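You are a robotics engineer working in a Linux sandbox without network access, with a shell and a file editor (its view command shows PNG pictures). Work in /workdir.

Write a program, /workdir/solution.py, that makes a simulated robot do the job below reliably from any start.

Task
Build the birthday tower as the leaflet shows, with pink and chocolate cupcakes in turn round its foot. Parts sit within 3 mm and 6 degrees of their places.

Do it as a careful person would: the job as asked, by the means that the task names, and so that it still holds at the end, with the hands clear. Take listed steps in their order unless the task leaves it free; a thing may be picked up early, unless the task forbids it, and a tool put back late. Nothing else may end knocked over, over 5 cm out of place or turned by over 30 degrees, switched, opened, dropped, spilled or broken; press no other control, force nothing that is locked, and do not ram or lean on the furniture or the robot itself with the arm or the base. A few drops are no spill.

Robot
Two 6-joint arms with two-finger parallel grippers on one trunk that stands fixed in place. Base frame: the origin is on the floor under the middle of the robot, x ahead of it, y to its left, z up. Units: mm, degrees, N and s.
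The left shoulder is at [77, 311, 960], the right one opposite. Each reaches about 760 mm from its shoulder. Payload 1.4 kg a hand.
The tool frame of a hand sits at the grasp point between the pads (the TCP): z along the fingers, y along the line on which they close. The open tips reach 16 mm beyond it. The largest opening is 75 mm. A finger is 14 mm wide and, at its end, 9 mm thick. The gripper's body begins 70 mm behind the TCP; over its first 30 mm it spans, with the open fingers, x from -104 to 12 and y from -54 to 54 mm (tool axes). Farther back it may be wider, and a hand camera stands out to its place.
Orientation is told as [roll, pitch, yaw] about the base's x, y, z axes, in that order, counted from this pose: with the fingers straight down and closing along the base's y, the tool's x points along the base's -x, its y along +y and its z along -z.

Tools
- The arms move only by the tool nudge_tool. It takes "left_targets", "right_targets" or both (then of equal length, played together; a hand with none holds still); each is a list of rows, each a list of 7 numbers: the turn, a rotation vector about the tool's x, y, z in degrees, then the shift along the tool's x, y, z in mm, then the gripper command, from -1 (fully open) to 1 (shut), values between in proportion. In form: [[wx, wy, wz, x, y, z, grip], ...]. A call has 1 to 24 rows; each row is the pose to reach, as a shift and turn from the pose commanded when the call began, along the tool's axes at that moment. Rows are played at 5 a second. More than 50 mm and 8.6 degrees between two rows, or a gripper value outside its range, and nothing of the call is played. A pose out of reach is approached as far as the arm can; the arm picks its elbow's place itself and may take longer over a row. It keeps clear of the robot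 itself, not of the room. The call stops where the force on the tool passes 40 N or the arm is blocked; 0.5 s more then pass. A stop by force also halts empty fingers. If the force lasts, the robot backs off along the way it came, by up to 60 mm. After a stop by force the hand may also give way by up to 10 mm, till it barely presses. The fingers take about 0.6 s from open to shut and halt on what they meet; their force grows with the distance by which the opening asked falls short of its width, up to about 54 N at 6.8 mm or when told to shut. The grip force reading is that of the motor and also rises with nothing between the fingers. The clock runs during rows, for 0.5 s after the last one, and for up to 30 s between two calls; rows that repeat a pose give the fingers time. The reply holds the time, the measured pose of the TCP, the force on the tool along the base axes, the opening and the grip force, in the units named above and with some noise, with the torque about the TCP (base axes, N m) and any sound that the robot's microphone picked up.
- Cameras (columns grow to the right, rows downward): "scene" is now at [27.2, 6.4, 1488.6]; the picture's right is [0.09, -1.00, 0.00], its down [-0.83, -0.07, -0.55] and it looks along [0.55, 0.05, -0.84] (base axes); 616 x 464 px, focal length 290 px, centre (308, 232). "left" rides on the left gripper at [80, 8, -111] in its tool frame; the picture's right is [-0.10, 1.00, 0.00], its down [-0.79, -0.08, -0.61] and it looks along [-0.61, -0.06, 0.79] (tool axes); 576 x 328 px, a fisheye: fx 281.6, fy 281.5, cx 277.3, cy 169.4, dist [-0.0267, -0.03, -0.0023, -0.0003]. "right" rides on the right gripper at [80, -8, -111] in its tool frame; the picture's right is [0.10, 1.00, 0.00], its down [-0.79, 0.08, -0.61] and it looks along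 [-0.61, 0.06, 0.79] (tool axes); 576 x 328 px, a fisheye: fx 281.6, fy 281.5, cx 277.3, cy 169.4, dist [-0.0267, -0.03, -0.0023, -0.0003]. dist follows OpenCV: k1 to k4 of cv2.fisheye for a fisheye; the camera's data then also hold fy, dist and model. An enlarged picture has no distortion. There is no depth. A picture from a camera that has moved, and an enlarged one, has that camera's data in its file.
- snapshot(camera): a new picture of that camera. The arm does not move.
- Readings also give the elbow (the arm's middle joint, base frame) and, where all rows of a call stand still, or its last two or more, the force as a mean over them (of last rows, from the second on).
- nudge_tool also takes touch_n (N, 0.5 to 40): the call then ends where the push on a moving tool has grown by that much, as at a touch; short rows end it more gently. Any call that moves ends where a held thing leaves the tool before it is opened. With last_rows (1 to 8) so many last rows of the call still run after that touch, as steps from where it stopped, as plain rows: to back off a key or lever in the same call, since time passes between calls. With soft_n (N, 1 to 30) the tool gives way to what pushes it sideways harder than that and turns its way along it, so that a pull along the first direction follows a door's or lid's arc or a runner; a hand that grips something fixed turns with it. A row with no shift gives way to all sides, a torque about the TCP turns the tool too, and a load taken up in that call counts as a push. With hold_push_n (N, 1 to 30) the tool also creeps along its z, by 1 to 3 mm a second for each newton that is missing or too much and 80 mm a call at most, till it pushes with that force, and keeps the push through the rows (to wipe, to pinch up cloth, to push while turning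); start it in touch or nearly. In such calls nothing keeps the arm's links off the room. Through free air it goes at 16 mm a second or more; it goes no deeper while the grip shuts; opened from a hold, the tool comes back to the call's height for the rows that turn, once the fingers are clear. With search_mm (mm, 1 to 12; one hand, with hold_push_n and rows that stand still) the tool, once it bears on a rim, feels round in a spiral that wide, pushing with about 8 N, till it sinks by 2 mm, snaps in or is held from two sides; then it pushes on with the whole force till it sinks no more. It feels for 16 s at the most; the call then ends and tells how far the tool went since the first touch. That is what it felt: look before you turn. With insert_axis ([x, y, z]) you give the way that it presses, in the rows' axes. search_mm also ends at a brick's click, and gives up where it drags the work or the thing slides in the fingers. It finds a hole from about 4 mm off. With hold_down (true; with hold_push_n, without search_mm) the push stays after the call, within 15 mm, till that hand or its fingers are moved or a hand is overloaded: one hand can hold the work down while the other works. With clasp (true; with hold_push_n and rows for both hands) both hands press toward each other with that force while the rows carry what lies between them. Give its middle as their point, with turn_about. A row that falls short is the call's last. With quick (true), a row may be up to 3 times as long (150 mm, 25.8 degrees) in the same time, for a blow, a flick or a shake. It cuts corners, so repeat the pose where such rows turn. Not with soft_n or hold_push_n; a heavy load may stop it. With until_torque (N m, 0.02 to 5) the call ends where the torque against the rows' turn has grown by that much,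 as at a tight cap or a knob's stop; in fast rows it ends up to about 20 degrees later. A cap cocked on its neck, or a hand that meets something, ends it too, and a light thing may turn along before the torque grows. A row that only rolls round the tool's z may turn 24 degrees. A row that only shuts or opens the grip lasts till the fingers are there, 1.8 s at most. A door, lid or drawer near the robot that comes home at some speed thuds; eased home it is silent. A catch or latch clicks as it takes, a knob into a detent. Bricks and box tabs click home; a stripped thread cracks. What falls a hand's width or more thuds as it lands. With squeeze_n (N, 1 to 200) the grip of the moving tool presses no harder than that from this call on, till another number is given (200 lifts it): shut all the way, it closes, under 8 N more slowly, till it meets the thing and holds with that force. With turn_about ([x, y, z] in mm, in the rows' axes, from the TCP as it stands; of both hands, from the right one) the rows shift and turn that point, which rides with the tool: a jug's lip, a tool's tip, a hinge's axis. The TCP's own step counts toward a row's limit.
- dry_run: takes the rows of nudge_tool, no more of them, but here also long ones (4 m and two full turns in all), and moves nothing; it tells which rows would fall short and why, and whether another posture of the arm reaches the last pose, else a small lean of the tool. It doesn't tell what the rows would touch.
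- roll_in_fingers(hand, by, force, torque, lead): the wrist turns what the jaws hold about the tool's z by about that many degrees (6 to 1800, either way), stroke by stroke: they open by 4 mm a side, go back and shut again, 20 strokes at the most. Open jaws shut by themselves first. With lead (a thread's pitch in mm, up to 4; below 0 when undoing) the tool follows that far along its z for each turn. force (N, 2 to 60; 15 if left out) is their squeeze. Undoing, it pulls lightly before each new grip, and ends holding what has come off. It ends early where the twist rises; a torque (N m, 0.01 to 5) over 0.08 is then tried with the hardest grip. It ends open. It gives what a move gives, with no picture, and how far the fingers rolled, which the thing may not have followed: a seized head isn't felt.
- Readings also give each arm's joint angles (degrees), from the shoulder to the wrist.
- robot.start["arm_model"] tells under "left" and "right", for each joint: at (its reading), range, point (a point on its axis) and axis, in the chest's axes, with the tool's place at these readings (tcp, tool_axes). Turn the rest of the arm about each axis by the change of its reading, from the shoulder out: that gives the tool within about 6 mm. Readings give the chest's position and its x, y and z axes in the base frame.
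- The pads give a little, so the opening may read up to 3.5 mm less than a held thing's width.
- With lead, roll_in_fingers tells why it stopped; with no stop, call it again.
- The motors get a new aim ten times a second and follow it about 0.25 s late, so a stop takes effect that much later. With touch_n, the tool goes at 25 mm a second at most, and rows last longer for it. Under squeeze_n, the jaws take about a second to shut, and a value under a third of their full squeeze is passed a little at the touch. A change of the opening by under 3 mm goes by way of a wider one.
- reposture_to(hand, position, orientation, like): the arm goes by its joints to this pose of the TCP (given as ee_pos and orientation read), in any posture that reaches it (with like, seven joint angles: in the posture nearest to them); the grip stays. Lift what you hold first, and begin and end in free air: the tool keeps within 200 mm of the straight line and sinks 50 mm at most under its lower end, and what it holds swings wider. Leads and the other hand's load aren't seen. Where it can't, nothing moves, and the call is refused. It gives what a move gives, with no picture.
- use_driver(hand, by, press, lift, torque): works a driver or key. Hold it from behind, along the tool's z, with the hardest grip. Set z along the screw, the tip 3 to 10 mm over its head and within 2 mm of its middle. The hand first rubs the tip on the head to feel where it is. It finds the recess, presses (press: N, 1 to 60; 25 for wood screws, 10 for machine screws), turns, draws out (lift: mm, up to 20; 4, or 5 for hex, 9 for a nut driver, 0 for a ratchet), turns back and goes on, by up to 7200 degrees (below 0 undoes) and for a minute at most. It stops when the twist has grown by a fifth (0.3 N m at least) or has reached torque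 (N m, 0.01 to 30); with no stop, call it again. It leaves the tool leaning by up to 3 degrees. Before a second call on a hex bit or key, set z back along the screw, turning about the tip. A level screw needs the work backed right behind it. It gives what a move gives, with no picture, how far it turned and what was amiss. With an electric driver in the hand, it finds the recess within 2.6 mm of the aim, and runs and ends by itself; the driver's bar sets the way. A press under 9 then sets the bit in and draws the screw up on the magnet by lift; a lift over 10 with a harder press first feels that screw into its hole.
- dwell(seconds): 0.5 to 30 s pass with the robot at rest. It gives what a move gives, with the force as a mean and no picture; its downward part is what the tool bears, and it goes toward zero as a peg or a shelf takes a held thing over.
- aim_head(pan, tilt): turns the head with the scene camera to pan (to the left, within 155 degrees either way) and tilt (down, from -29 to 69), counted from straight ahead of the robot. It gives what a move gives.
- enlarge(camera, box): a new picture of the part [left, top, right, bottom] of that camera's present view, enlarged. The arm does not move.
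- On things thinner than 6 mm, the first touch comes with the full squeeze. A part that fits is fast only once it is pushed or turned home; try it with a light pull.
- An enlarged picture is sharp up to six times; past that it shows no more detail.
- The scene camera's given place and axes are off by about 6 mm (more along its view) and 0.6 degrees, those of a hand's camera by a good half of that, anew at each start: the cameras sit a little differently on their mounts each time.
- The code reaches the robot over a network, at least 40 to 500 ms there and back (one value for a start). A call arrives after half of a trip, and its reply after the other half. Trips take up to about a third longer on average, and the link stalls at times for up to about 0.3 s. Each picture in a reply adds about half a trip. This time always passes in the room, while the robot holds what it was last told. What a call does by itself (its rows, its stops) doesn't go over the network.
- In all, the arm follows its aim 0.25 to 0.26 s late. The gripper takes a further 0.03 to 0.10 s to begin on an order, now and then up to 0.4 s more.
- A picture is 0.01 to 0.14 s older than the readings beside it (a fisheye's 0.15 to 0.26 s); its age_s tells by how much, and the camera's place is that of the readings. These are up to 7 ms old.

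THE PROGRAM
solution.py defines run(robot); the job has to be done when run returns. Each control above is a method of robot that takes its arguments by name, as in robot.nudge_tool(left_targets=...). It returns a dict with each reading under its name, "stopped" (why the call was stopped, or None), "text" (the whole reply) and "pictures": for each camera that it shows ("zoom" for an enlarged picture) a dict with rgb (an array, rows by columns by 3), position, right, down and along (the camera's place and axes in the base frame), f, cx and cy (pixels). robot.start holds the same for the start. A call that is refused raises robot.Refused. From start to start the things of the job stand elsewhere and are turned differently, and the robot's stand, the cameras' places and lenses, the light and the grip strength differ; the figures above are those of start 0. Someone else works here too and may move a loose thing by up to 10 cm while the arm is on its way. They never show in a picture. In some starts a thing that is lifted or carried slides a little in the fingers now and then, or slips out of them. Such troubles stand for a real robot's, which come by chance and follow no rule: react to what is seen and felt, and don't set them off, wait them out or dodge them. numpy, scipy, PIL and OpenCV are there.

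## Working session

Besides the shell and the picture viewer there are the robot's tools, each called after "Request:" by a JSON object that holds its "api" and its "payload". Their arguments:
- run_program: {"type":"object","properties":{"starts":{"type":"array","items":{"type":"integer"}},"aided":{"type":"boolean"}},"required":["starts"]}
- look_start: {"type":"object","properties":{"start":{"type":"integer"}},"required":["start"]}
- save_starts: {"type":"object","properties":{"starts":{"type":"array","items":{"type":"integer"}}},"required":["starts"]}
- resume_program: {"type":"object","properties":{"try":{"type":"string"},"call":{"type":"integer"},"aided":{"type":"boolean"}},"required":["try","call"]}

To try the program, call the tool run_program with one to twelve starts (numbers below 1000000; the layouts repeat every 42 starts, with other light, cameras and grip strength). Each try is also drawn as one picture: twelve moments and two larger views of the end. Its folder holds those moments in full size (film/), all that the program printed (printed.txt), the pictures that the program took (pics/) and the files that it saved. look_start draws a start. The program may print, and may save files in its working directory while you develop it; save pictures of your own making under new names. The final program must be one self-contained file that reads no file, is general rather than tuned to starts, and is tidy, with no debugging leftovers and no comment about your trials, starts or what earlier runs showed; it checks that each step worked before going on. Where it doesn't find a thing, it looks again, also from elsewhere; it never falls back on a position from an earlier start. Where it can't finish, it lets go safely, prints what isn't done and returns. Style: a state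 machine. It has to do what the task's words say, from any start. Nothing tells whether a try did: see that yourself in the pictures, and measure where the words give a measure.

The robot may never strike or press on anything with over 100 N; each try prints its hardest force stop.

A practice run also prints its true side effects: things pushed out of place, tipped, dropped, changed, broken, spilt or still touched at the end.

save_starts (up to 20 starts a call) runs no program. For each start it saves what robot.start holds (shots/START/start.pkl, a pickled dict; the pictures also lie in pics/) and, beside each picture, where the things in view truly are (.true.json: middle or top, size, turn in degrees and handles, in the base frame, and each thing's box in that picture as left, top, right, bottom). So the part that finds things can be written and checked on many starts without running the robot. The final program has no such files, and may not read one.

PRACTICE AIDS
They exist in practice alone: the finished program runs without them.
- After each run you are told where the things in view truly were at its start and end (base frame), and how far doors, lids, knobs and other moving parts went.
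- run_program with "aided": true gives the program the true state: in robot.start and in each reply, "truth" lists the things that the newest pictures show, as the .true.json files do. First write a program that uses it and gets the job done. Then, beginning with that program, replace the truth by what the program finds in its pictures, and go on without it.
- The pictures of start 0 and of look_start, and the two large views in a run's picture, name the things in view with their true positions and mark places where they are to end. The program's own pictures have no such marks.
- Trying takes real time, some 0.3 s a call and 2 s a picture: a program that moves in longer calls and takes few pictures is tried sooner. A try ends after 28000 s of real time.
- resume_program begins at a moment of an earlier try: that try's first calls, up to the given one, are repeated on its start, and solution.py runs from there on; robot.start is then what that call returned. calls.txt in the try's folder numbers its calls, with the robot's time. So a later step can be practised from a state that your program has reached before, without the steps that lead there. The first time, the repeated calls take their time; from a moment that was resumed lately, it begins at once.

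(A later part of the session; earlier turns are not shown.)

Request:
{"api": "run_program", "payload": {"starts": [30,31,32,33,34,35,36,37,38,39]}}

```text
start 30: the program ran to its end; ended at 1009 s after 569 calls; force stops 0; side effects: none; picture: runs/073_start30/film.png
truly, at the start (base frame, mm): blue tower stand middle [455.0, -28.0, 759.0], turned -92.0 degrees; pink cupcake middle [328.0, 290.0, 769.0], turned -126.0 degrees; chocolate cupcake middle [339.0, 184.0, 769.0], turned 58.0 degrees; pink cupcake middle [410.0, 197.0, 769.0], turned 90.0 degrees; chocolate cupcake middle [416.0, 275.0, 769.0], turned 137.0 degrees; pink cupcake middle [492.0, 269.0, 769.0], turned -176.0 degrees; chocolate cupcake middle [486.0, 191.0, 769.0], turned -129.0 degrees; pink cupcake middle [568.0, 264.0, 769.0], turned -82.0 degrees; chocolate cupcake middle [562.0, 186.0, 769.0], turned -35.0 degrees; gold pillar middle [322.0, -227.0, 809.0], turned -87.0 degrees; striped candle middle [272.0, -230.0, 786.0], turned -87.0 degrees; gold pillar middle [325.0, -275.0, 809.0], turned -87.0 degrees; striped candle middle [275.0, -278.0, 786.0], turned -87.0 degrees; gold pillar middle [328.0, -323.0, 809.0], turned -87.0 degrees; striped candle middle [278.0, -326.0, 786.0], turned -87.0 degrees; gold pillar middle [331.0, -371.0, 809.0], turned -87.0 degrees
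truly, at the end (base frame, mm): blue tower stand middle [441.0, -29.0, 759.0], turned -45.0 degrees; pink cupcake middle [373.0, -97.0, 787.0], turned 175.0 degrees; chocolate cupcake middle [540.0, -30.0, 787.0], turned -100.0 degrees; pink cupcake middle [372.0, 40.0, 787.0], turned 120.0 degrees; chocolate cupcake middle [439.0, -127.0, 787.0], turned -136.0 degrees; pink cupcake middle [511.0, -99.0, 787.0], turned -8.0 degrees; chocolate cupcake middle [342.0, -27.0, 787.0], turned -118.0 degrees; pink cupcake middle [511.0, 39.0, 787.0], turned 33.0 degrees; chocolate cupcake middle [440.0, 71.0, 787.0], turned -114.0 degrees; gold pillar middle [441.0, 17.0, 809.0], turned 59.0 degrees; striped candle middle [441.0, 0.0, 948.0], turned -127.0 degrees; gold pillar middle [486.0, -28.0, 809.0], turned 39.0 degrees; striped candle middle [413.0, -28.0, 948.0], turned -118.0 degrees; gold pillar middle [396.0, -29.0, 809.0], turned 49.0 degrees; striped candle middle [440.0, -57.0, 948.0], turned -2.0 degrees; gold pillar middle [440.0, -74.0, 809.0], turned 12.0 degrees
The tower is built.

start 31: the program ran to its end; ended at 1139 s after 595 calls; force stops 0; side effects: none; picture: runs/073_start31/film.png
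truly, at the start (base frame, mm): blue tower stand middle [527.0, -72.0, 759.0], turned -91.0 degrees; pink cupcake middle [417.0, 233.0, 769.0], turned 3.0 degrees; chocolate cupcake middle [405.0, 159.0, 769.0], turned 164.0 degrees; pink cupcake middle [497.0, 160.0, 769.0], turned 97.0 degrees; chocolate cupcake middle [493.0, 238.0, 769.0], turned 144.0 degrees; pink cupcake middle [568.0, 242.0, 769.0], turned -169.0 degrees; chocolate cupcake middle [573.0, 164.0, 769.0], turned -122.0 degrees; pink cupcake middle [644.0, 247.0, 769.0], turned -75.0 degrees; chocolate cupcake middle [659.0, 172.0, 769.0], turned 1.0 degrees; gold pillar middle [431.0, -298.0, 809.0], turned -89.0 degrees; striped candle middle [381.0, -300.0, 786.0], turned -89.0 degrees; gold pillar middle [432.0, -346.0, 809.0], turned -89.0 degrees; striped candle middle [382.0, -348.0, 786.0], turned -89.0 degrees; gold pillar middle [433.0, -394.0, 809.0], turned -89.0 degrees; striped candle middle [383.0, -396.0, 786.0], turned -89.0 degrees; gold pillar middle [435.0, -442.0, 809.0], turned -89.0 degrees
truly, at the end (base frame, mm): blue tower stand middle [459.0, -67.0, 759.0], turned 29.0 degrees; pink cupcake middle [505.0, -153.0, 787.0], turned 23.0 degrees; chocolate cupcake middle [489.0, 27.0, 787.0], turned 75.0 degrees; pink cupcake middle [374.0, -114.0, 787.0], turned -157.0 degrees; chocolate cupcake middle [554.0, -96.0, 787.0], turned -47.0 degrees; chocolate cupcake middle [431.0, -161.0, 787.0], turned -37.0 degrees; pink cupcake middle [414.0, 20.0, 787.0], turned 174.0 degrees; chocolate cupcake middle [366.0, -41.0, 787.0], turned -35.0 degrees; gold pillar middle [415.0, -54.0, 809.0], turned 111.0 degrees; striped candle middle [486.0, -74.0, 948.0], turned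 -49.0 degrees; gold pillar middle [472.0, -23.0, 809.0], turned 109.0 degrees; striped candle middle [467.0, -39.0, 948.0], turned -46.0 degrees; gold pillar middle [446.0, -110.0, 809.0], turned 117.0 degrees; striped candle middle [433.0, -59.0, 948.0], turned -40.0 degrees; gold pillar middle [502.0, -79.0, 809.0], turned 77.0 degrees; striped candle middle [451.0, -94.0, 948.0], turned -38.0 degrees
The tower is built.

start 32: the program ran to its end; ended at 983 s after 568 calls; force stops 0; side effects: none; picture: runs/073_start32/film.png
truly, at the start (base frame, mm): blue tower stand middle [510.0, -3.0, 759.0], turned 178.0 degrees; pink cupcake middle [389.0, 280.0, 769.0], turned 10.0 degrees; chocolate cupcake middle [402.0, 203.0, 769.0], turned 57.0 degrees; pink cupcake middle [477.0, 216.0, 769.0], turned 104.0 degrees; chocolate cupcake middle [464.0, 293.0, 769.0], turned 151.0 degrees; pink cupcake middle [538.0, 306.0, 769.0], turned -162.0 degrees; chocolate cupcake middle [552.0, 229.0, 769.0], turned -115.0 degrees; pink cupcake middle [633.0, 331.0, 769.0], turned 93.0 degrees; chocolate cupcake middle [627.0, 242.0, 769.0], turned -21.0 degrees; gold pillar middle [406.0, -211.0, 809.0], turned -87.0 degrees; striped candle middle [356.0, -214.0, 786.0], turned -87.0 degrees; gold pillar middle [409.0, -259.0, 809.0], turned -87.0 degrees; striped candle middle [359.0, -262.0, 786.0], turned -87.0 degrees; gold pillar middle [411.0, -307.0, 809.0], turned -87.0 degrees; striped candle middle [361.0, -310.0, 786.0], turned -87.0 degrees; gold pillar middle [414.0, -355.0, 809.0], turned -87.0 degrees
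truly, at the end (base frame, mm): blue tower stand middle [447.0, -23.0, 759.0], turned -134.0 degrees; pink cupcake middle [379.0, -93.0, 787.0], turned -59.0 degrees; chocolate cupcake middle [545.0, -23.0, 787.0], turned -111.0 degrees; pink cupcake middle [376.0, 45.0, 787.0], turned 130.0 degrees; chocolate cupcake middle [447.0, -122.0, 787.0], turned -120.0 degrees; pink cupcake middle [517.0, -93.0, 787.0], turned -13.0 degrees; chocolate cupcake middle [349.0, -22.0, 787.0], turned -103.0 degrees; pink cupcake middle [515.0, 45.0, 787.0], turned -94.0 degrees; chocolate cupcake middle [446.0, 76.0, 787.0], turned -104.0 degrees; gold pillar middle [447.0, 23.0, 809.0], turned 48.0 degrees; striped candle middle [476.0, -22.0, 948.0], turned -72.0 degrees; gold pillar middle [492.0, -23.0, 809.0], turned 39.0 degrees; striped candle middle [448.0, 6.0, 948.0], turned -67.0 degrees; gold pillar middle [402.0, -23.0, 809.0], turned 70.0 degrees; striped candle middle [448.0, -50.0, 948.0], turned -52.0 degrees; gold pillar middle [447.0, -68.0, 809.0], turned 9.0 degrees
The tower is built.

start 33: the program ran to its end; ended at 1083 s after 568 calls; force stops 0; side effects: none; picture: runs/073_start33/film.png
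truly, at the start (base frame, mm): blue tower stand middle [457.0, -13.0, 759.0], turned -87.0 degrees; pink cupcake middle [382.0, 317.0, 769.0], turned 5.0 degrees; chocolate cupcake middle [388.0, 239.0, 769.0], turned 52.0 degrees; pink cupcake middle [464.0, 246.0, 769.0], turned 99.0 degrees; chocolate cupcake middle [457.0, 323.0, 769.0], turned 146.0 degrees; pink cupcake middle [533.0, 330.0, 769.0], turned -167.0 degrees; chocolate cupcake middle [540.0, 252.0, 769.0], turned -120.0 degrees; pink cupcake middle [609.0, 336.0, 769.0], turned -73.0 degrees; chocolate cupcake middle [615.0, 258.0, 769.0], turned -26.0 degrees; gold pillar middle [425.0, -222.0, 809.0], turned -103.0 degrees; striped candle middle [376.0, -211.0, 786.0], turned -103.0 degrees; gold pillar middle [414.0, -269.0, 809.0], turned -103.0 degrees; striped candle middle [365.0, -258.0, 786.0], turned -103.0 degrees; gold pillar middle [403.0, -316.0, 809.0], turned -103.0 degrees; striped candle middle [354.0, -304.0, 786.0], turned -103.0 degrees; gold pillar middle [391.0, -363.0, 809.0], turned -103.0 degrees
truly, at the end (base frame, mm): blue tower stand middle [441.0, 0.0, 759.0], turned -13.0 degrees; pink cupcake middle [418.0, -96.0, 787.0], turned 20.0 degrees; chocolate cupcake middle [524.0, 51.0, 787.0], turned -84.0 degrees; pink cupcake middle [345.0, 21.0, 787.0], turned -159.0 degrees; chocolate cupcake middle [492.0, -83.0, 787.0], turned -101.0 degrees; pink cupcake middle [538.0, -22.0, 787.0], turned 20.0 degrees; chocolate cupcake middle [356.0, -51.0, 787.0], turned -81.0 degrees; pink cupcake middle [464.0, 95.0, 787.0], turned 102.0 degrees; chocolate cupcake middle [387.0, 84.0, 787.0], turned -79.0 degrees; gold pillar middle [465.0, -37.0, 809.0], turned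 -7.0 degrees; striped candle middle [418.0, -14.0, 948.0], turned -81.0 degrees; gold pillar middle [402.0, -24.0, 809.0], turned -26.0 degrees; striped candle middle [457.0, -23.0, 948.0], turned -69.0 degrees; gold pillar middle [480.0, 25.0, 809.0], turned -46.0 degrees; striped candle middle [426.0, 25.0, 948.0], turned -63.0 degrees; gold pillar middle [417.0, 39.0, 809.0], turned -48.0 degrees
The tower is built.

start 34: the program ran to its end; ended at 1256 s after 603 calls; force stops 0; side effects: none; picture: runs/073_start34/film.png
truly, at the start (base frame, mm): blue tower stand middle [488.0, -46.0, 759.0], turned 170.0 degrees; pink cupcake middle [458.0, 291.0, 769.0], turned -9.0 degrees; chocolate cupcake middle [445.0, 214.0, 769.0], turned 38.0 degrees; pink cupcake middle [520.0, 202.0, 769.0], turned 85.0 degrees; chocolate cupcake middle [533.0, 279.0, 769.0], turned 132.0 degrees; pink cupcake middle [608.0, 267.0, 769.0], turned 179.0 degrees; chocolate cupcake middle [595.0, 190.0, 769.0], turned -134.0 degrees; pink cupcake middle [683.0, 255.0, 769.0], turned -87.0 degrees; chocolate cupcake middle [671.0, 178.0, 769.0], turned -40.0 degrees; gold pillar middle [443.0, -287.0, 809.0], turned -84.0 degrees; striped candle middle [393.0, -292.0, 786.0], turned -84.0 degrees; gold pillar middle [448.0, -334.0, 809.0], turned -84.0 degrees; striped candle middle [398.0, -340.0, 786.0], turned -84.0 degrees; gold pillar middle [453.0, -382.0, 809.0], turned -84.0 degrees; striped candle middle [403.0, -387.0, 786.0], turned -84.0 degrees; gold pillar middle [458.0, -430.0, 809.0], turned -84.0 degrees
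truly, at the end (base frame, mm): blue tower stand middle [487.0, 2.0, 759.0], turned 104.0 degrees; pink cupcake middle [464.0, 97.0, 787.0], turned -93.0 degrees; chocolate cupcake middle [438.0, -83.0, 787.0], turned 110.0 degrees; pink cupcake middle [582.0, 25.0, 787.0], turned 176.0 degrees; pink cupcake middle [514.0, -93.0, 787.0], turned -26.0 degrees; chocolate cupcake middle [538.0, 88.0, 787.0], turned 121.0 degrees; pink cupcake middle [394.0, -24.0, 787.0], turned -49.0 degrees; chocolate cupcake middle [403.0, 52.0, 787.0], turned -64.0 degrees; gold pillar middle [527.0, -21.0, 809.0], turned -59.0 degrees; striped candle middle [503.0, 26.0, 948.0], turned -47.0 degrees; gold pillar middle [511.0, 41.0, 809.0], turned -61.0 degrees; striped candle middle [513.0, -12.0, 948.0], turned -41.0 degrees; gold pillar middle [465.0, -37.0, 809.0], turned -69.0 degrees; striped candle middle [464.0, 16.0, 948.0], turned -29.0 degrees; gold pillar middle [449.0, 25.0, 809.0], turned -93.0 degrees; striped candle middle [474.0, -22.0, 948.0], turned -34.0 degrees
Setback: the left arm was held up: stopped in row 7 (left hand): the held thing left the tool; the commanded pose is now the measured one.
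The tower is built.

start 35: the program ran to its end; ended at 1112 s after 596 calls; force stops 0; side effects: none; picture: runs/073_start35/film.png
truly, at the start (base frame, mm): blue tower stand middle [470.0, 96.0, 759.0], turned -101.0 degrees; pink cupcake middle [365.0, 466.0, 769.0], turned -2.0 degrees; chocolate cupcake middle [370.0, 364.0, 769.0], turned 37.0 degrees; pink cupcake middle [445.0, 352.0, 769.0], turned 84.0 degrees; chocolate cupcake middle [432.0, 434.0, 769.0], turned 53.0 degrees; pink cupcake middle [532.0, 416.0, 769.0], turned 178.0 degrees; chocolate cupcake middle [520.0, 339.0, 769.0], turned -135.0 degrees; pink cupcake middle [607.0, 404.0, 769.0], turned -88.0 degrees; chocolate cupcake middle [594.0, 327.0, 769.0], turned -41.0 degrees; gold pillar middle [385.0, -96.0, 809.0], turned -92.0 degrees; striped candle middle [335.0, -94.0, 786.0], turned -92.0 degrees; gold pillar middle [383.0, -144.0, 809.0], turned -92.0 degrees; striped candle middle [333.0, -142.0, 786.0], turned -92.0 degrees; gold pillar middle [381.0, -192.0, 809.0], turned -92.0 degrees; striped candle middle [331.0, -190.0, 786.0], turned -92.0 degrees; gold pillar middle [379.0, -239.0, 809.0], turned -92.0 degrees
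truly, at the end (base frame, mm): blue tower stand middle [509.0, 65.0, 759.0], turned -114.0 degrees; pink cupcake middle [420.0, 106.0, 787.0], turned -69.0 degrees; chocolate cupcake middle [547.0, -26.0, 787.0], turned 137.0 degrees; pink cupcake middle [549.0, 157.0, 787.0], turned -44.0 degrees; chocolate cupcake middle [600.0, 102.0, 787.0], turned -120.0 degrees; pink cupcake middle [601.0, 25.0, 787.0], turned -36.0 degrees; chocolate cupcake middle [474.0, 158.0, 787.0], turned 156.0 degrees; pink cupcake middle [471.0, -26.0, 787.0], turned 27.0 degrees; chocolate cupcake middle [416.0, 32.0, 787.0], turned -29.0 degrees; gold pillar middle [468.0, 49.0, 809.0], turned -96.0 degrees; striped candle middle [483.0, 56.0, 948.0], turned -87.0 degrees; gold pillar middle [526.0, 23.0, 809.0], turned -121.0 degrees; striped candle middle [521.0, 40.0, 948.0], turned -98.0 degrees; gold pillar middle [493.0, 107.0, 809.0], turned -108.0 degrees; striped candle middle [500.0, 93.0, 948.0], turned -97.0 degrees; gold pillar middle [552.0, 82.0, 809.0], turned -85.0 degrees
Setback: the pink cupcake slipped out.
The tower is built.

start 36: the program ran to its end; ended at 1009 s after 368 calls; force stops 0; side effects: none; picture: runs/073_start36/film.png
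truly, at the start (base frame, mm): blue tower stand middle [459.0, -88.0, 759.0], turned -81.0 degrees; pink cupcake middle [408.0, 242.0, 769.0], turned -3.0 degrees; chocolate cupcake middle [404.0, 164.0, 769.0], turned 44.0 degrees; pink cupcake middle [480.0, 160.0, 769.0], turned 91.0 degrees; chocolate cupcake middle [484.0, 238.0, 769.0], turned 138.0 degrees; pink cupcake middle [560.0, 233.0, 769.0], turned -175.0 degrees; chocolate cupcake middle [556.0, 156.0, 769.0], turned -128.0 degrees; pink cupcake middle [643.0, 249.0, 769.0], turned -173.0 degrees; chocolate cupcake middle [632.0, 151.0, 769.0], turned -34.0 degrees; gold pillar middle [381.0, -314.0, 809.0], turned -78.0 degrees; striped candle middle [332.0, -325.0, 786.0], turned -78.0 degrees; gold pillar middle [392.0, -361.0, 809.0], turned -78.0 degrees; striped candle middle [343.0, -372.0, 786.0], turned -78.0 degrees; gold pillar middle [402.0, -408.0, 809.0], turned -78.0 degrees; striped candle middle [353.0, -418.0, 786.0], turned -78.0 degrees; gold pillar middle [412.0, -455.0, 809.0], turned -78.0 degrees
truly, at the end (base frame, mm): blue tower stand middle [450.0, -71.0, 759.0], turned -83.0 degrees; pink cupcake middle [414.0, 243.0, 769.0], turned -38.0 degrees; chocolate cupcake middle [378.0, 149.0, 769.0], turned 46.0 degrees; pink cupcake middle [467.0, 149.0, 769.0], turned 91.0 degrees; chocolate cupcake middle [495.0, 247.0, 769.0], turned 146.0 degrees; pink cupcake middle [559.0, 233.0, 769.0], turned -175.0 degrees; chocolate cupcake middle [555.0, 155.0, 769.0], turned -128.0 degrees; pink cupcake middle [642.0, 249.0, 769.0], turned -173.0 degrees; chocolate cupcake middle [631.0, 151.0, 769.0], turned -34.0 degrees; gold pillar middle [479.0, -36.0, 809.0], turned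 -5.0 degrees; striped candle middle [332.0, -325.0, 786.0], turned -78.0 degrees; gold pillar middle [486.0, -99.0, 809.0], turned -13.0 degrees; striped candle middle [343.0, -371.0, 786.0], turned -78.0 degrees; gold pillar middle [415.0, -43.0, 809.0], turned 3.0 degrees; striped candle middle [353.0, -418.0, 786.0], turned -78.0 degrees; gold pillar middle [422.0, -107.0, 809.0], turned -22.0 degrees
Setback: the left arm was held up: stopped in row 9 (left hand): the held thing left the tool; the commanded pose is now the measured one.
Setback: the left arm finds no clear way.
Setback: the left arm finds no clear way.
Setback: the left arm finds no clear way.
Setback: the left arm finds no clear way.
Setback: the left arm finds no clear way.
Setback: the left arm finds no clear way.
Setback: the left arm finds no clear way.
Setback: the left arm finds no clear way.
Setback: the left arm finds no clear way.
Not done: 4 of 4 (pink cupcake) not in place.
Not done: 4 of 4 (chocolate cupcake) not in place.
Not done: 1 of 1 (cake) not in place.
Not done: 4 of 4 (candle) not in place.

start 37: the program ran to its end; ended at 1010 s after 543 calls; force stops 0; side effects: none; picture: runs/073_start37/film.png
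truly, at the start (base frame, mm): blue tower stand middle [446.0, -11.0, 759.0], turned -89.0 degrees; pink cupcake middle [391.0, 303.0, 769.0], turned 4.0 degrees; chocolate cupcake middle [397.0, 225.0, 769.0], turned 51.0 degrees; pink cupcake middle [473.0, 231.0, 769.0], turned 98.0 degrees; chocolate cupcake middle [467.0, 308.0, 769.0], turned 145.0 degrees; pink cupcake middle [543.0, 314.0, 769.0], turned -168.0 degrees; chocolate cupcake middle [549.0, 236.0, 769.0], turned -121.0 degrees; pink cupcake middle [638.0, 346.0, 769.0], turned 173.0 degrees; chocolate cupcake middle [624.0, 241.0, 769.0], turned -27.0 degrees; gold pillar middle [438.0, -210.0, 809.0], turned -106.0 degrees; striped candle middle [390.0, -196.0, 786.0], turned -106.0 degrees; gold pillar middle [424.0, -256.0, 809.0], turned -106.0 degrees; striped candle middle [376.0, -242.0, 786.0], turned -106.0 degrees; gold pillar middle [411.0, -302.0, 809.0], turned -106.0 degrees; striped candle middle [363.0, -288.0, 786.0], turned -106.0 degrees; gold pillar middle [397.0, -348.0, 809.0], turned -106.0 degrees
truly, at the end (base frame, mm): blue tower stand middle [442.0, -11.0, 759.0], turned -44.0 degrees; pink cupcake middle [373.0, -82.0, 787.0], turned -11.0 degrees; chocolate cupcake middle [539.0, -10.0, 787.0], turned -113.0 degrees; pink cupcake middle [372.0, 56.0, 787.0], turned 119.0 degrees; chocolate cupcake middle [444.0, -111.0, 787.0], turned -123.0 degrees; pink cupcake middle [514.0, -81.0, 787.0], turned -8.0 degrees; chocolate cupcake middle [343.0, -11.0, 787.0], turned -113.0 degrees; pink cupcake middle [512.0, 58.0, 787.0], turned -23.0 degrees; chocolate cupcake middle [439.0, 88.0, 787.0], turned -110.0 degrees; gold pillar middle [443.0, -56.0, 809.0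], turned -39.0 degrees; striped candle middle [415.0, -11.0, 948.0], turned -93.0 degrees; gold pillar middle [397.0, -12.0, 809.0], turned -57.0 degrees; striped candle middle [444.0, -39.0, 948.0], turned -78.0 degrees; gold pillar middle [487.0, -10.0, 809.0], turned -77.0 degrees; striped candle middle [442.0, 18.0, 948.0], turned -70.0 degrees; gold pillar middle [442.0, 35.0, 809.0], turned -59.0 degrees
The tower is built.

start 38: the program ran to its end; ended at 1117 s after 572 calls; force stops 0; side effects: none; picture: runs/073_start38/film.png
truly, at the start (base frame, mm): blue tower stand middle [514.0, -48.0, 759.0], turned -90.0 degrees; pink cupcake middle [356.0, 221.0, 769.0], turned 49.0 degrees; chocolate cupcake middle [375.0, 143.0, 769.0], turned -173.0 degrees; pink cupcake middle [458.0, 171.0, 769.0], turned 100.0 degrees; chocolate cupcake middle [450.0, 249.0, 769.0], turned 147.0 degrees; pink cupcake middle [526.0, 256.0, 769.0], turned -166.0 degrees; chocolate cupcake middle [533.0, 179.0, 769.0], turned -119.0 degrees; pink cupcake middle [601.0, 264.0, 769.0], turned -72.0 degrees; chocolate cupcake middle [609.0, 186.0, 769.0], turned -25.0 degrees; gold pillar middle [380.0, -260.0, 809.0], turned -86.0 degrees; striped candle middle [330.0, -264.0, 786.0], turned -86.0 degrees; gold pillar middle [384.0, -308.0, 809.0], turned -86.0 degrees; striped candle middle [334.0, -312.0, 786.0], turned -86.0 degrees; gold pillar middle [388.0, -356.0, 809.0], turned -86.0 degrees; striped candle middle [338.0, -360.0, 786.0], turned -86.0 degrees; gold pillar middle [391.0, -404.0, 809.0], turned -86.0 degrees
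truly, at the end (base frame, mm): blue tower stand middle [437.0, -60.0, 759.0], turned -48.0 degrees; pink cupcake middle [362.0, -123.0, 787.0], turned 124.0 degrees; chocolate cupcake middle [535.0, -68.0, 787.0], turned 26.0 degrees; pink cupcake middle [371.0, 13.0, 787.0], turned 132.0 degrees; chocolate cupcake middle [429.0, -158.0, 787.0], turned -121.0 degrees; pink cupcake middle [501.0, -135.0, 787.0], turned -14.0 degrees; chocolate cupcake middle [338.0, -54.0, 787.0], turned -109.0 degrees; pink cupcake middle [511.0, 3.0, 787.0], turned 99.0 degrees; chocolate cupcake middle [443.0, 38.0, 787.0], turned -104.0 degrees; gold pillar middle [440.0, -15.0, 809.0], turned 47.0 degrees; striped candle middle [410.0, -58.0, 948.0], turned -77.0 degrees; gold pillar middle [482.0, -63.0, 809.0], turned 29.0 degrees; striped candle middle [466.0, -61.0, 948.0], turned -53.0 degrees; gold pillar middle [391.0, -57.0, 809.0], turned 42.0 degrees; striped candle middle [440.0, -31.0, 948.0], turned -42.0 degrees; gold pillar middle [434.0, -105.0, 809.0], turned -4.0 degrees
Setback: the pink cupcake is not where it was.
The tower is built.

start 39: the program ran to its end; ended at 1239 s after 613 calls; force stops 0; side effects: none; picture: runs/073_start39/film.png
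truly, at the start (base frame, mm): blue tower stand middle [568.0, 8.0, 759.0], turned -84.0 degrees; pink cupcake middle [442.0, 287.0, 769.0], turned 75.0 degrees; chocolate cupcake middle [472.0, 215.0, 769.0], turned 51.0 degrees; pink cupcake middle [548.0, 221.0, 769.0], turned 98.0 degrees; chocolate cupcake middle [551.0, 318.0, 769.0], turned -175.0 degrees; pink cupcake middle [618.0, 304.0, 769.0], turned -168.0 degrees; chocolate cupcake middle [624.0, 227.0, 769.0], turned -121.0 degrees; pink cupcake middle [699.0, 334.0, 769.0], turned 8.0 degrees; chocolate cupcake middle [707.0, 217.0, 769.0], turned 26.0 degrees; gold pillar middle [545.0, -202.0, 809.0], turned -112.0 degrees; striped candle middle [498.0, -183.0, 786.0], turned -112.0 degrees; gold pillar middle [527.0, -246.0, 809.0], turned -112.0 degrees; striped candle middle [480.0, -228.0, 786.0], turned -112.0 degrees; gold pillar middle [509.0, -291.0, 809.0], turned -112.0 degrees; striped candle middle [462.0, -272.0, 786.0], turned -112.0 degrees; gold pillar middle [491.0, -335.0, 809.0], turned -112.0 degrees
truly, at the end (base frame, mm): blue tower stand middle [523.0, -4.0, 759.0], turned -37.0 degrees; pink cupcake middle [447.0, 55.0, 787.0], turned 146.0 degrees; chocolate cupcake middle [621.0, 6.0, 787.0], turned -111.0 degrees; pink cupcake middle [463.0, -82.0, 787.0], turned 43.0 degrees; chocolate cupcake middle [535.0, -103.0, 787.0], turned -78.0 degrees; pink cupcake middle [601.0, -65.0, 787.0], turned -21.0 degrees; chocolate cupcake middle [428.0, -17.0, 787.0], turned -111.0 degrees; pink cupcake middle [584.0, 72.0, 787.0], turned -161.0 degrees; chocolate cupcake middle [511.0, 91.0, 787.0], turned -19.0 degrees; gold pillar middle [530.0, -49.0, 809.0], turned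 -48.0 degrees; striped candle middle [496.0, -7.0, 948.0], turned -94.0 degrees; gold pillar middle [479.0, -10.0, 809.0], turned -65.0 degrees; striped candle middle [528.0, -31.0, 948.0], turned -91.0 degrees; gold pillar middle [568.0, 2.0, 809.0], turned -44.0 degrees; striped candle middle [520.0, 25.0, 948.0], turned -75.0 degrees; gold pillar middle [517.0, 41.0, 809.0], turned -29.0 degrees
Setback: the pink cupcake is not where it was.
The tower is built.
```

```bash
cd /workdir; ls runs/073_start36 runs/073_start36/pics | head -30; tail -120 runs/073_start36/calls.txt | cut -c1-200; cat src/f_space.py
```

```text
runs/073_start36:
calls.txt
film
film.png
pics
printed.txt
solution.py

runs/073_start36/pics:
000_left.json
000_left.png
000_right.json
000_right.png
000_scene.json
000_scene.png
004_scene.json
004_scene.png
005_zoom.json
005_zoom.png
006_zoom.json
006_zoom.png
007_zoom.json
007_zoom.png
008_zoom.json
008_zoom.png
009_zoom.json
009_zoom.png
010_zoom.json
010_zoom.png
014_zoom.json
249 649.8 s nudge_tool
250 651.0 s nudge_tool
251 652.0 s reposture_to
252 652.3 s enlarge
253 652.8 s enlarge
254 653.2 s enlarge
255 653.7 s enlarge
256 654.1 s enlarge
257 654.6 s enlarge
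258 690.3 s nudge_tool
259 691.3 s nudge_tool
260 691.6 s enlarge
261 696.4 s nudge_tool
262 700.0 s nudge_tool
263 701.8 s nudge_tool
264 707.6 s nudge_tool
265 708.8 s nudge_tool
266 709.8 s reposture_to
267 710.1 s enlarge
268 710.6 s enlarge
269 711.0 s enlarge
270 711.5 s enlarge
271 711.9 s enlarge
272 712.4 s enlarge
273 747.7 s nudge_tool
274 748.7 s nudge_tool
275 749.0 s enlarge
276 753.5 s nudge_tool
277 757.0 s nudge_tool
278 758.9 s nudge_tool
279 764.6 s nudge_tool
280 765.9 s nudge_tool
281 766.9 s reposture_to
282 767.3 s enlarge
283 767.7 s enlarge
284 768.2 s enlarge
285 768.6 s enlarge
286 769.1 s enlarge
287 769.6 s enlarge
288 801.4 s nudge_tool
289 802.5 s nudge_tool
290 802.8 s enlarge
291 807.3 s nudge_tool
292 809.8 s nudge_tool
293 811.6 s nudge_tool
294 817.4 s nudge_tool
295 818.6 s nudge_tool
296 819.6 s reposture_to
297 819.9 s enlarge
298 820.4 s enlarge
299 820.8 s enlarge
300 821.3 s enlarge
301 821.7 s enlarge
302 822.2 s enlarge
303 855.2 s nudge_tool
304 856.2 s nudge_tool
305 856.5 s enlarge
306 861.1 s nudge_tool
307 864.2 s nudge_tool
308 866.0 s nudge_tool
309 871.8 s nudge_tool
310 873.0 s nudge_tool
311 874.1 s reposture_to
312 874.4 s enlarge
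313 874.8 s enlarge
314 875.2 s enlarge
315 875.7 s enlarge
316 876.1 s enlarge
317 876.6 s enlarge
318 912.1 s nudge_tool
319 913.2 s nudge_tool
320 913.5 s enlarge
321 919.4 s nudge_tool
322 921.6 s nudge_tool
323 921.9 s enlarge
324 924.1 s nudge_tool
325 926.5 s nudge_tool
326 928.2 s dwell
327 928.5 s enlarge
328 930.5 s nudge_tool
329 933.4 s nudge_tool
330 933.7 s enlarge
331 936.3 s nudge_tool
332 937.9 s nudge_tool
333 939.7 s nudge_tool
334 941.6 s dwell
335 943.4 s dwell
336 945.1 s dwell
337 947.0 s dwell
338 949.4 s nudge_tool
339 951.2 s dwell
340 956.0 s nudge_tool
341 958.5 s nudge_tool
342 960.3 s dwell
343 962.4 s nudge_tool
344 964.2 s dwell
345 966.3 s nudge_tool
346 968.1 s dwell
347 969.9 s nudge_tool
348 971.7 s dwell
349 973.5 s nudge_tool
350 975.3 s dwell
351 977.0 s nudge_tool
352 978.8 s dwell
353 980.6 s nudge_tool
354 982.4 s dwell
355 984.0 s nudge_tool
356 985.8 s dwell
357 987.3 s nudge_tool
358 988.7 s nudge_tool
359 990.6 s dwell
360 992.2 s nudge_tool
361 993.2 s nudge_tool
362 994.7 s nudge_tool
363 997.1 s nudge_tool
364 998.9 s dwell
365 1004.6 s nudge_tool
366 1005.7 s nudge_tool
367 1007.5 s dwell
368 1008.5 s reposture_to
# ---------------------------------------------------------------- room to move

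# The hand as balls (x, y, z, radius) in the tool's frame; a finger's y is counted from its pad.
FINGER_BALLS = np.array([[x, r, z, r] for x, z, r in [
    (4.5, 13.5, 3), (-1, 13.5, 3), (4, 6, 3.7), (-6, 6, 3.5), (3, -2, 4.3), (-6, -2, 4.3), (-16, -2, 3.5),
    (1, -12, 6), (-12, -12, 6), (-25, -14, 5), (-1, -24, 8.5), (-18, -26, 8.5), (-36, -28, 7), (-5, -40, 12.5),
    (-30, -42, 12.5), (-55, -48, 12.5), (-5, -56, 12.5), (-30, -56, 12.5), (-78, -50, 12.5), (-26, -14, 3),
    (-36, -24, 3), (-46, -34, 4), (-57, -38, 4), (-68, -39, 4), (-79, -40, 4)]])
BODY_BALLS = np.array([[x, y, -74, 12] for x in (-92, -69, -46, -23, 0) for y in (-28, 0, 28)] + [
    [-44, 0, -104, 29], [-44, 0, -132, 29], [-44, 0, -166, 33], [-88, 0, -98, 18],
    [88, 0, -122, 23], [58, 0, -120, 12], [30, 0, -120, 12]], float)


def hand_balls(gaps):
    """The hand with its fingers at one opening or at several."""
    finger = np.concatenate([FINGER_BALLS + [0, gap / 2, 0, 0] for gap in np.atleast_1d(gaps)])
    return np.r_[finger, finger * [1, -1, 1, 1], BODY_BALLS]


def block(centre, radius, bottom, top, half=(0, 0), yaw=0.0):
    """An upright obstacle: a rectangle of the given half sides, widened all round by `radius`."""
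    return [*centre[:2], *radial(yaw)[:2], *half, radius, bottom, top]


ROBOT_BODY = [block([-40, 0], 0, 0, 858, (200, 700)), block([60, 300], 62, 0, 1040), block([60, -300], 62, 0, 1040)]
FAR = 45.0      # distances beyond this don't matter


def clearance(balls, blocks):
    """The least distance from each set of balls to any block."""
    X, Y, Z, size = balls.reshape(-1, 4).T.copy()
    least, bottoms = np.full(len(X), FAR), Z - size - FAR
    for x, y, c, s, length, width, radius, bottom, top in blocks:
        near = np.flatnonzero((bottoms < top) & (abs(Y - y) < size + (FAR + length + width + radius)))
        dx, dy, z = X[near] - x, Y[near] - y, Z[near]
        aside = np.hypot(np.maximum(abs(c * dx + s * dy) - length, 0),
                         np.maximum(abs(c * dy - s * dx) - width, 0)) - radius
        above = np.maximum(z - top, bottom - z)
        apart = np.hypot(np.maximum(aside, 0), np.maximum(above, 0)) + np.minimum(np.maximum(aside, above), 0)
        least[near] = np.minimum(least[near], apart - size[near])
    return least.reshape(balls.shape[:-1]).min(-1)


def assess(arm, p, R, balls, blocks):
    """For arrays of tool poses: the millimetres to the nearest obstacle and the degrees to a limit."""
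    joints, room = arm.solve(p, R)
    centres = np.concatenate([p[..., None, :] + balls[:, :3] @ R.swapaxes(-1, -2),
                              arm.kinematics.wrist_points(joints, p, R)], -2)
    radii = np.broadcast_to(np.r_[balls[:, 3], 38, 40][:, None], (*centres.shape[:-1], 1))
    balls = np.concatenate([centres, radii], -1)
    return np.minimum(clearance(balls, blocks), clearance(balls[..., :-2, :], ROBOT_BODY)), room


def merit(arm, stations, gaps, blocks):
    """How comfortable the worst pose in each row of stations is; below zero it won't do."""
    p, R = np.array([[s.p for s in row] for row in stations]), np.array([[s.R for s in row] for row in stations])
    worth = arm.solve(p, R)[1].min(1) - 3
    reached = worth > 0
    clear = assess(arm, p[reached], R[reached], hand_balls(gaps), blocks)[0].min(1)
    worth[reached] = np.minimum(worth[reached], clear - 2)
    return np.minimum(worth, 8)


def hiddenness(eyes, points, blocks):
    """For each eye, the share of the points that something hides from it."""
    lines = points[:, None] + (eyes[:, None, None] - points[:, None]) * np.linspace(0.1, 0.8, 12)[:, None]
    return (clearance(np.concatenate([lines, np.full((*lines.shape[:-1], 1), 5.0)], -1), blocks) < 0).mean(1)


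def forearm_gap(arm, tool, eye, point):
    """How near the forearm comes to a line of sight with the tool at this pose."""
    offsets = np.linspace(*arm.kinematics.chain(arm.kinematics.joints(tool))[1][2:4], 8) - eye
    return norm(np.cross(offsets, point - eye), axis=1).min() / norm(point - eye)


def hide_arm(view, arm):
    """Marks what an arm hides in a view from the head."""
    corners, points = np.array(list(product((-0.85, 0.85), repeat=3))), arm.kinematics.chain(arm.joints())[1]
    for link in (points[2:4], points[3:]):
        view.cover(np.concatenate([point + 45 * corners for point in link]))
    for *centre, radius in hand_balls(arm.gap):
        view.cover(arm.pose @ (centre + radius * corners))


def route(arm, goal, balls, blocks):
    """The shortest clear way to a pose, by way of up to two raised or drawn-in poses, and its margin."""
    start = arm.pose
    ends = np.array([start.p, goal.p])
    slack = assess(arm, ends, np.array([start.R, goal.R]), balls, blocks)[0] - 1.5
    least_room = min(3, arm.solve(start.p, start.R)[1] - 1)

    @cache
    def is_clear(first, second, margin):
        p, R = between(first, second, np.linspace(0, 1, int(norm(second.p - first.p) / 12) + 6))
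        needed = np.minimum((slack + max(margin - 8, 0) / 48 * norm(p[:, None] - ends, axis=2)).min(1), margin)
        joints, room = arm.solve(p, R)
        return (room.min() > least_room and abs(np.diff(joints, axis=0)).max() < 45
                and (assess(arm, p, R, balls, blocks)[0] > needed).all())

    def vias(pose):
        inward = radial(bearing(arm.base - pose.p))
        return [pose + (UP * rise + inward * pull) for rise in (0, 30, 60, 100, 150, 200) for pull in (0, 50, 110)]

    def length(way):
        return sum(norm(b.p - a.p) for a, b in zip(way, way[1:]))

    def by_joints(way):
        joints = np.linspace(*(arm.solve(pose.p, pose.R)[0] for pose in way[1:3]), 6)[1:-1]
        return [*way[:2], *(arm.shoulder() @ arm.kinematics.tool(q) for q in joints), *way[2:]]

    ways = sorted(([start, a, b, goal] for a, b in product(vias(start), vias(goal))), key=length)
    for margin, shape in ((20, list), (10, list), (10, by_joints), (4, list), (4, by_joints), (1.5, list)):
        for way in ways:
            if is_clear(*way[:2], margin) and is_clear(*way[2:], margin):
                way = shape(way)
                if all(is_clear(*leg, margin) for leg in zip(way[1:-2], way[2:])):
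                    return way[1:], margin
    arm.shunned.append(goal)
    raise Setback(f'the {arm.name} arm finds no clear way')


# ---------------------------------------------------------------- what stands on the table

@dataclass(eq=False)
class Part:
    kind: Kind
    pose: Pose              # in the base frame while it is loose, in the stand's once it is seated
    seat: int = None
    upset: bool = False     # it has come down somewhere by accident
    looks: int = 0          # how often a hand's camera was brought to it

    @property
    def model(self):
        return self.fallen and self.kind.toppled or self.kind.model

    @property
    def fallen(self):
        return self.pose.tilt > 45

    def balls(self, held):
        """Balls that fill it, in the frame of the tool that holds it."""
        balls = []
        for radius, bottom, top in self.kind.bodies:
            size = min(radius, max((top - bottom) / 2, 4))
            ring = (radius - size) * radial(np.arange(0, 360, 360 if radius == size else 20))
            for height in np.linspace(bottom + size, top - size, int((top - bottom) / size / 2) + 1):
                balls += [[*point, size] for point in held @ (ring + UP * height)]
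        return np.array(balls)

    def blocks(self, pose):
        if pose.tilt > 15:
            return [block([x, y], size, z - size, z + size) for x, y, z, size in self.balls(pose)]
        return [block(pose @ (UP * (low + high) / 2), radius, pose.p[2] + low, pose.p[2] + high)
                for radius, low, high in self.kind.bodies]


class Layout:
    """The parts, the stand and the things round them, as last seen."""

    def __init__(self, gauge):
        self.gauge, self.parts, self.fixtures, self.front = gauge, [], {}, None
        self.spots = []         # where the cupcakes stood at first
        self.misses = []        # where a part was not found, had no room for a grip, or lay on its side

    def loose(self, *kinds):
        return [part for part in self.parts if part.kind in kinds and part.seat is None]

    def seated(self, *kinds):
        return [part for part in self.parts if part.kind in kinds and part.seat is not None]

    def vacant(self, kind):
        return sorted(set(range(len(kind.seats))) - {part.seat for part in self.seated(kind)})

    def strays(self, *kinds):
        """The loose parts that are on the stand."""
        return [part for part in self.loose(*kinds) if norm((part.pose.p - self.gauge.stand().p)[:2]) < STAND_RADIUS]

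    def pose(self, part):
        return part.pose if part.seat is None else self.gauge.stand() @ part.pose

    def seat(self, kind, index):
        support = self.pose(self.seated(CAKE)[0]) if kind is CANDLE else self.gauge.stand()
        return support @ Pose(kind.seats[index])

    def surroundings(self, *without):
        """All that is in the way apart from the stand and what is seated on it."""
        return [block(ORIGIN, 2000, 0, TABLE), *(entry for entries in self.fixtures.values() for entry in entries),
                *(entry for part in self.loose(*STEPS) if part not in without for entry in part.blocks(part.pose))]

    def blocks(self, *without):
        stand = self.gauge.stand()
        return [*self.surroundings(*without), block(stand.p, STAND_RADIUS, TABLE, DECK),
                *(block(peg, 4.3, DECK, DECK + PEG_HEIGHT) for peg in stand @ PEGS[self.vacant(PILLAR)]),
                *(entry for part in self.seated(*STEPS) for entry in part.blocks(self.pose(part)))]

    def airspace(self):
        """The blocks to keep clear of on the way: a cupcake may have been moved to anywhere on its tray."""
        tray = [[*entry[:-1], PINK.rest + PINK.height] for entry in self.fixtures['tray']]
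        return self.blocks() + tray * bool(self.loose(PINK, CHOCOLATE))

    def floor(self):
        """Points all over the surfaces on which a part may come down."""
        places, stand = WORKSPACE + UP * TABLE, block(self.gauge.stand().p, STAND_RADIUS, TABLE, DECK)
        balls = np.c_[places + UP * 2, np.ones(len(places))][:, None]
        for top in (self.fixtures['tray'][0], self.fixtures['rack'][0], stand):
            places[clearance(balls, [top]) < 0, 2] = top[-1]
        places = places[clearance(balls, self.fixtures['leaflet']) > 0]
        return np.concatenate([places, *(self.pose(cake) @ (grid(48, 4) + UP * 63) for cake in self.seated(CAKE))])

    def is_new(self, point):
        """Whether a part seen at this point is neither a known one nor one that could not be taken up."""
        known = [entry for part in self.parts for entry in part.blocks(self.pose(part))]
        return clearance(np.r_[point, 1][None], known) > 0 and sum(norm(point - miss) < 25 for miss in self.misses) < 3

    def hide(self, view, parts):
        """Marks what these parts hide in a view."""
        for part in parts:
            view.cover(part.kind.hull(self.pose(part)))

    def among_seated(self, model, pose=Pose(), *without):
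        """A model at this pose on the stand, less what the seated parts hide of it."""
        return shaded(model, [[x, y, radius, z + low, z + high] for part in self.seated(*STEPS) if part not in without
                              for x, y, z in [pose.inv() @ part.pose.p] for radius, low, high in part.kind.bodies])

    def is_gone(self, view, part):
        """Whether a view shows the seat of a seated part, but not the part."""
        pose, bare = self.pose(part), part.kind.seated_model
        model, eye = self.among_seated(bare, part.pose, part), pose.inv() @ view.pose.p
        whole, shown = (sum(len(edge[1]) for edge in edges(eye)) for edges in (bare, model))
        if shown < 0.5 * whole:
            return False
        sighting = Sighting(view, model, pose, [2.5, 2.5, 1, 1, 1, 3], (8, 6, 4, 3, 2))
        note('seated', part.kind.name, sighting.share, pose.step_to(sighting.pose))
        return sighting.share < 0.35

    def note_fixtures(self, view, room):
        """Places the rack, the tray and the riser under their parts, and marks what else is near."""
        pillars, candles, (cake,), cupcakes = (np.array([part.pose.p for part in self.loose(*kinds)])
                                               for kinds in ([PILLAR], [CANDLE], [CAKE], [PINK, CHOCOLATE]))
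        rack = upright(*(pillars.mean(0) + candles.mean(0)) / 2, bearing(pillars.mean(0) - candles.mean(0)))
        tray = upright(*cupcakes.mean(0), bearing(np.linalg.svd(cupcakes - cupcakes.mean(0))[2][0]))
        stand, light = self.gauge.stand(), view.tints['light']
        self.front, self.spots = min(candles[:, 0].min(), cupcakes[:, 0].min()) - 25, cupcakes
        view.cover(rack @ np.array(list(product((-48, 48), (-103, 103), (-22, 0)))))
        view.cover(tray @ np.array(list(product((-180, 180), (-105, 105), [0]))))
        view.cover(stand @ (STAND_RADIUS * radial(np.arange(0, 360, 15))))
        view.cover(CAKE.hull(upright(*cake[:2], TABLE)))
        self.hide(view, self.parts)
        view.covered = cv2.dilate(view.covered, np.ones((27, 27)))
        # To the right of the cake stand other people's things: they are tinted or dark.
        cells = grid(360, 14) + [*cake[:2], TABLE + 5]
        cells = cells[(cells[:, 1] < cake[1] - 90) & (cells[:, 0] > self.front + 25)]
        pixels = view.project(cells)
        shade, tint = (sample(cv2.blur(image, (5, 5)), pixels) for image in (
            light, np.hypot(view.tints['blue'], 1.5 * view.tints['rosy'])))
        clutter = cells[view.shows(pixels) & ((tint > 0.11) | (shade < np.median(shade) - 0.8))]
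        # Behind the stand, the first sharp edges are those of the leaflet's foot.
        lanes = np.array(list(product(range(-300, 301, 10), range(110, 400, 4))))[:, ::-1].reshape(61, -1, 2)
        lanes = np.dstack([lanes + stand.p[:2], np.full(lanes.shape[:2], TABLE)])
        pixels = view.project(lanes)
        sharp = view.shows(pixels) & (sample(cv2.blur(abs(light - cv2.blur(light, (9, 9))), (7, 7)), pixels) > 0.03)
        depths = median_filter(np.where(sharp, lanes[..., 0], np.inf).min(1), 5)
        # The higher table on the left has a blue cloth near its corner.
        cells = grid(400, 10) + [800, 650, COUNTER]
        blue = colour_share(room, 'blue', cells, grid(40, 10)) > 0.55
        cloth = cells[blue & (cells[:, 1] > cupcakes[:, 1].max() + 70)]
        corners = cloth[cloth.sum(1).argsort()[:1]] - [70, 100, 0]
        self.fixtures = {
            'rack': [block(rack.p, 0, TABLE, DECK, (45, 100), rack.yaw)]
                    + [block(peg, 4.5, DECK, DECK + PEG_HEIGHT) for peg in pillars],
            'tray': [block(tray.p, 0, TABLE, TABLE + 4.5, (162, 90), tray.yaw)],
            'riser': [block(cake, 36, TABLE, RISER), block(cake, 50, TABLE, TABLE + 4)],
            'leaflet': [block([x + 40, y], 0, TABLE, 1000, (40, 20))
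                        for x, y in zip(depths[::3], lanes[::3, 0, 1]) if x < 900],
            'counter': [block(corner + 300, 0, 0, COUNTER, (300, 300)) for corner in corners],
            'clutter': [block(cell, 10, TABLE, TABLE + 160) for cell in clutter]}

    def berth(self):
        """Where the stand is best within reach of both arms, on the table and clear of the rest."""
        here = self.gauge.stand().p * [1, 1, 0]
        places = here + grid(160, 10)
        places = places[places[:, 0] >= min(self.front + 110, here[0])]
        others = self.fixtures['rack'] + self.fixtures['tray'] + self.fixtures['riser'] + [
            block(part.pose.p, part.kind.radius, 0, 0) for part in self.loose(*STEPS)]
        way = here + (places - here)[:, None] * np.linspace(0, 1, 6)[:, None]
        balls = np.concatenate([way, np.full((*way.shape[:2], 1), STAND_RADIUS)], -1)
        clear = clearance(balls[:, :, None], [[*entry[:7], -1, 1] for entry in others])
        cost = norm(places - [440, 0, 0], axis=1) + 4 * np.maximum(28 - clear[:, -1], 0)
        cost += 1000 * (clear.min(1) < min(clear[0, 0] - 2, 15))
        return places[cost.argmin()] + UP * DECK
```

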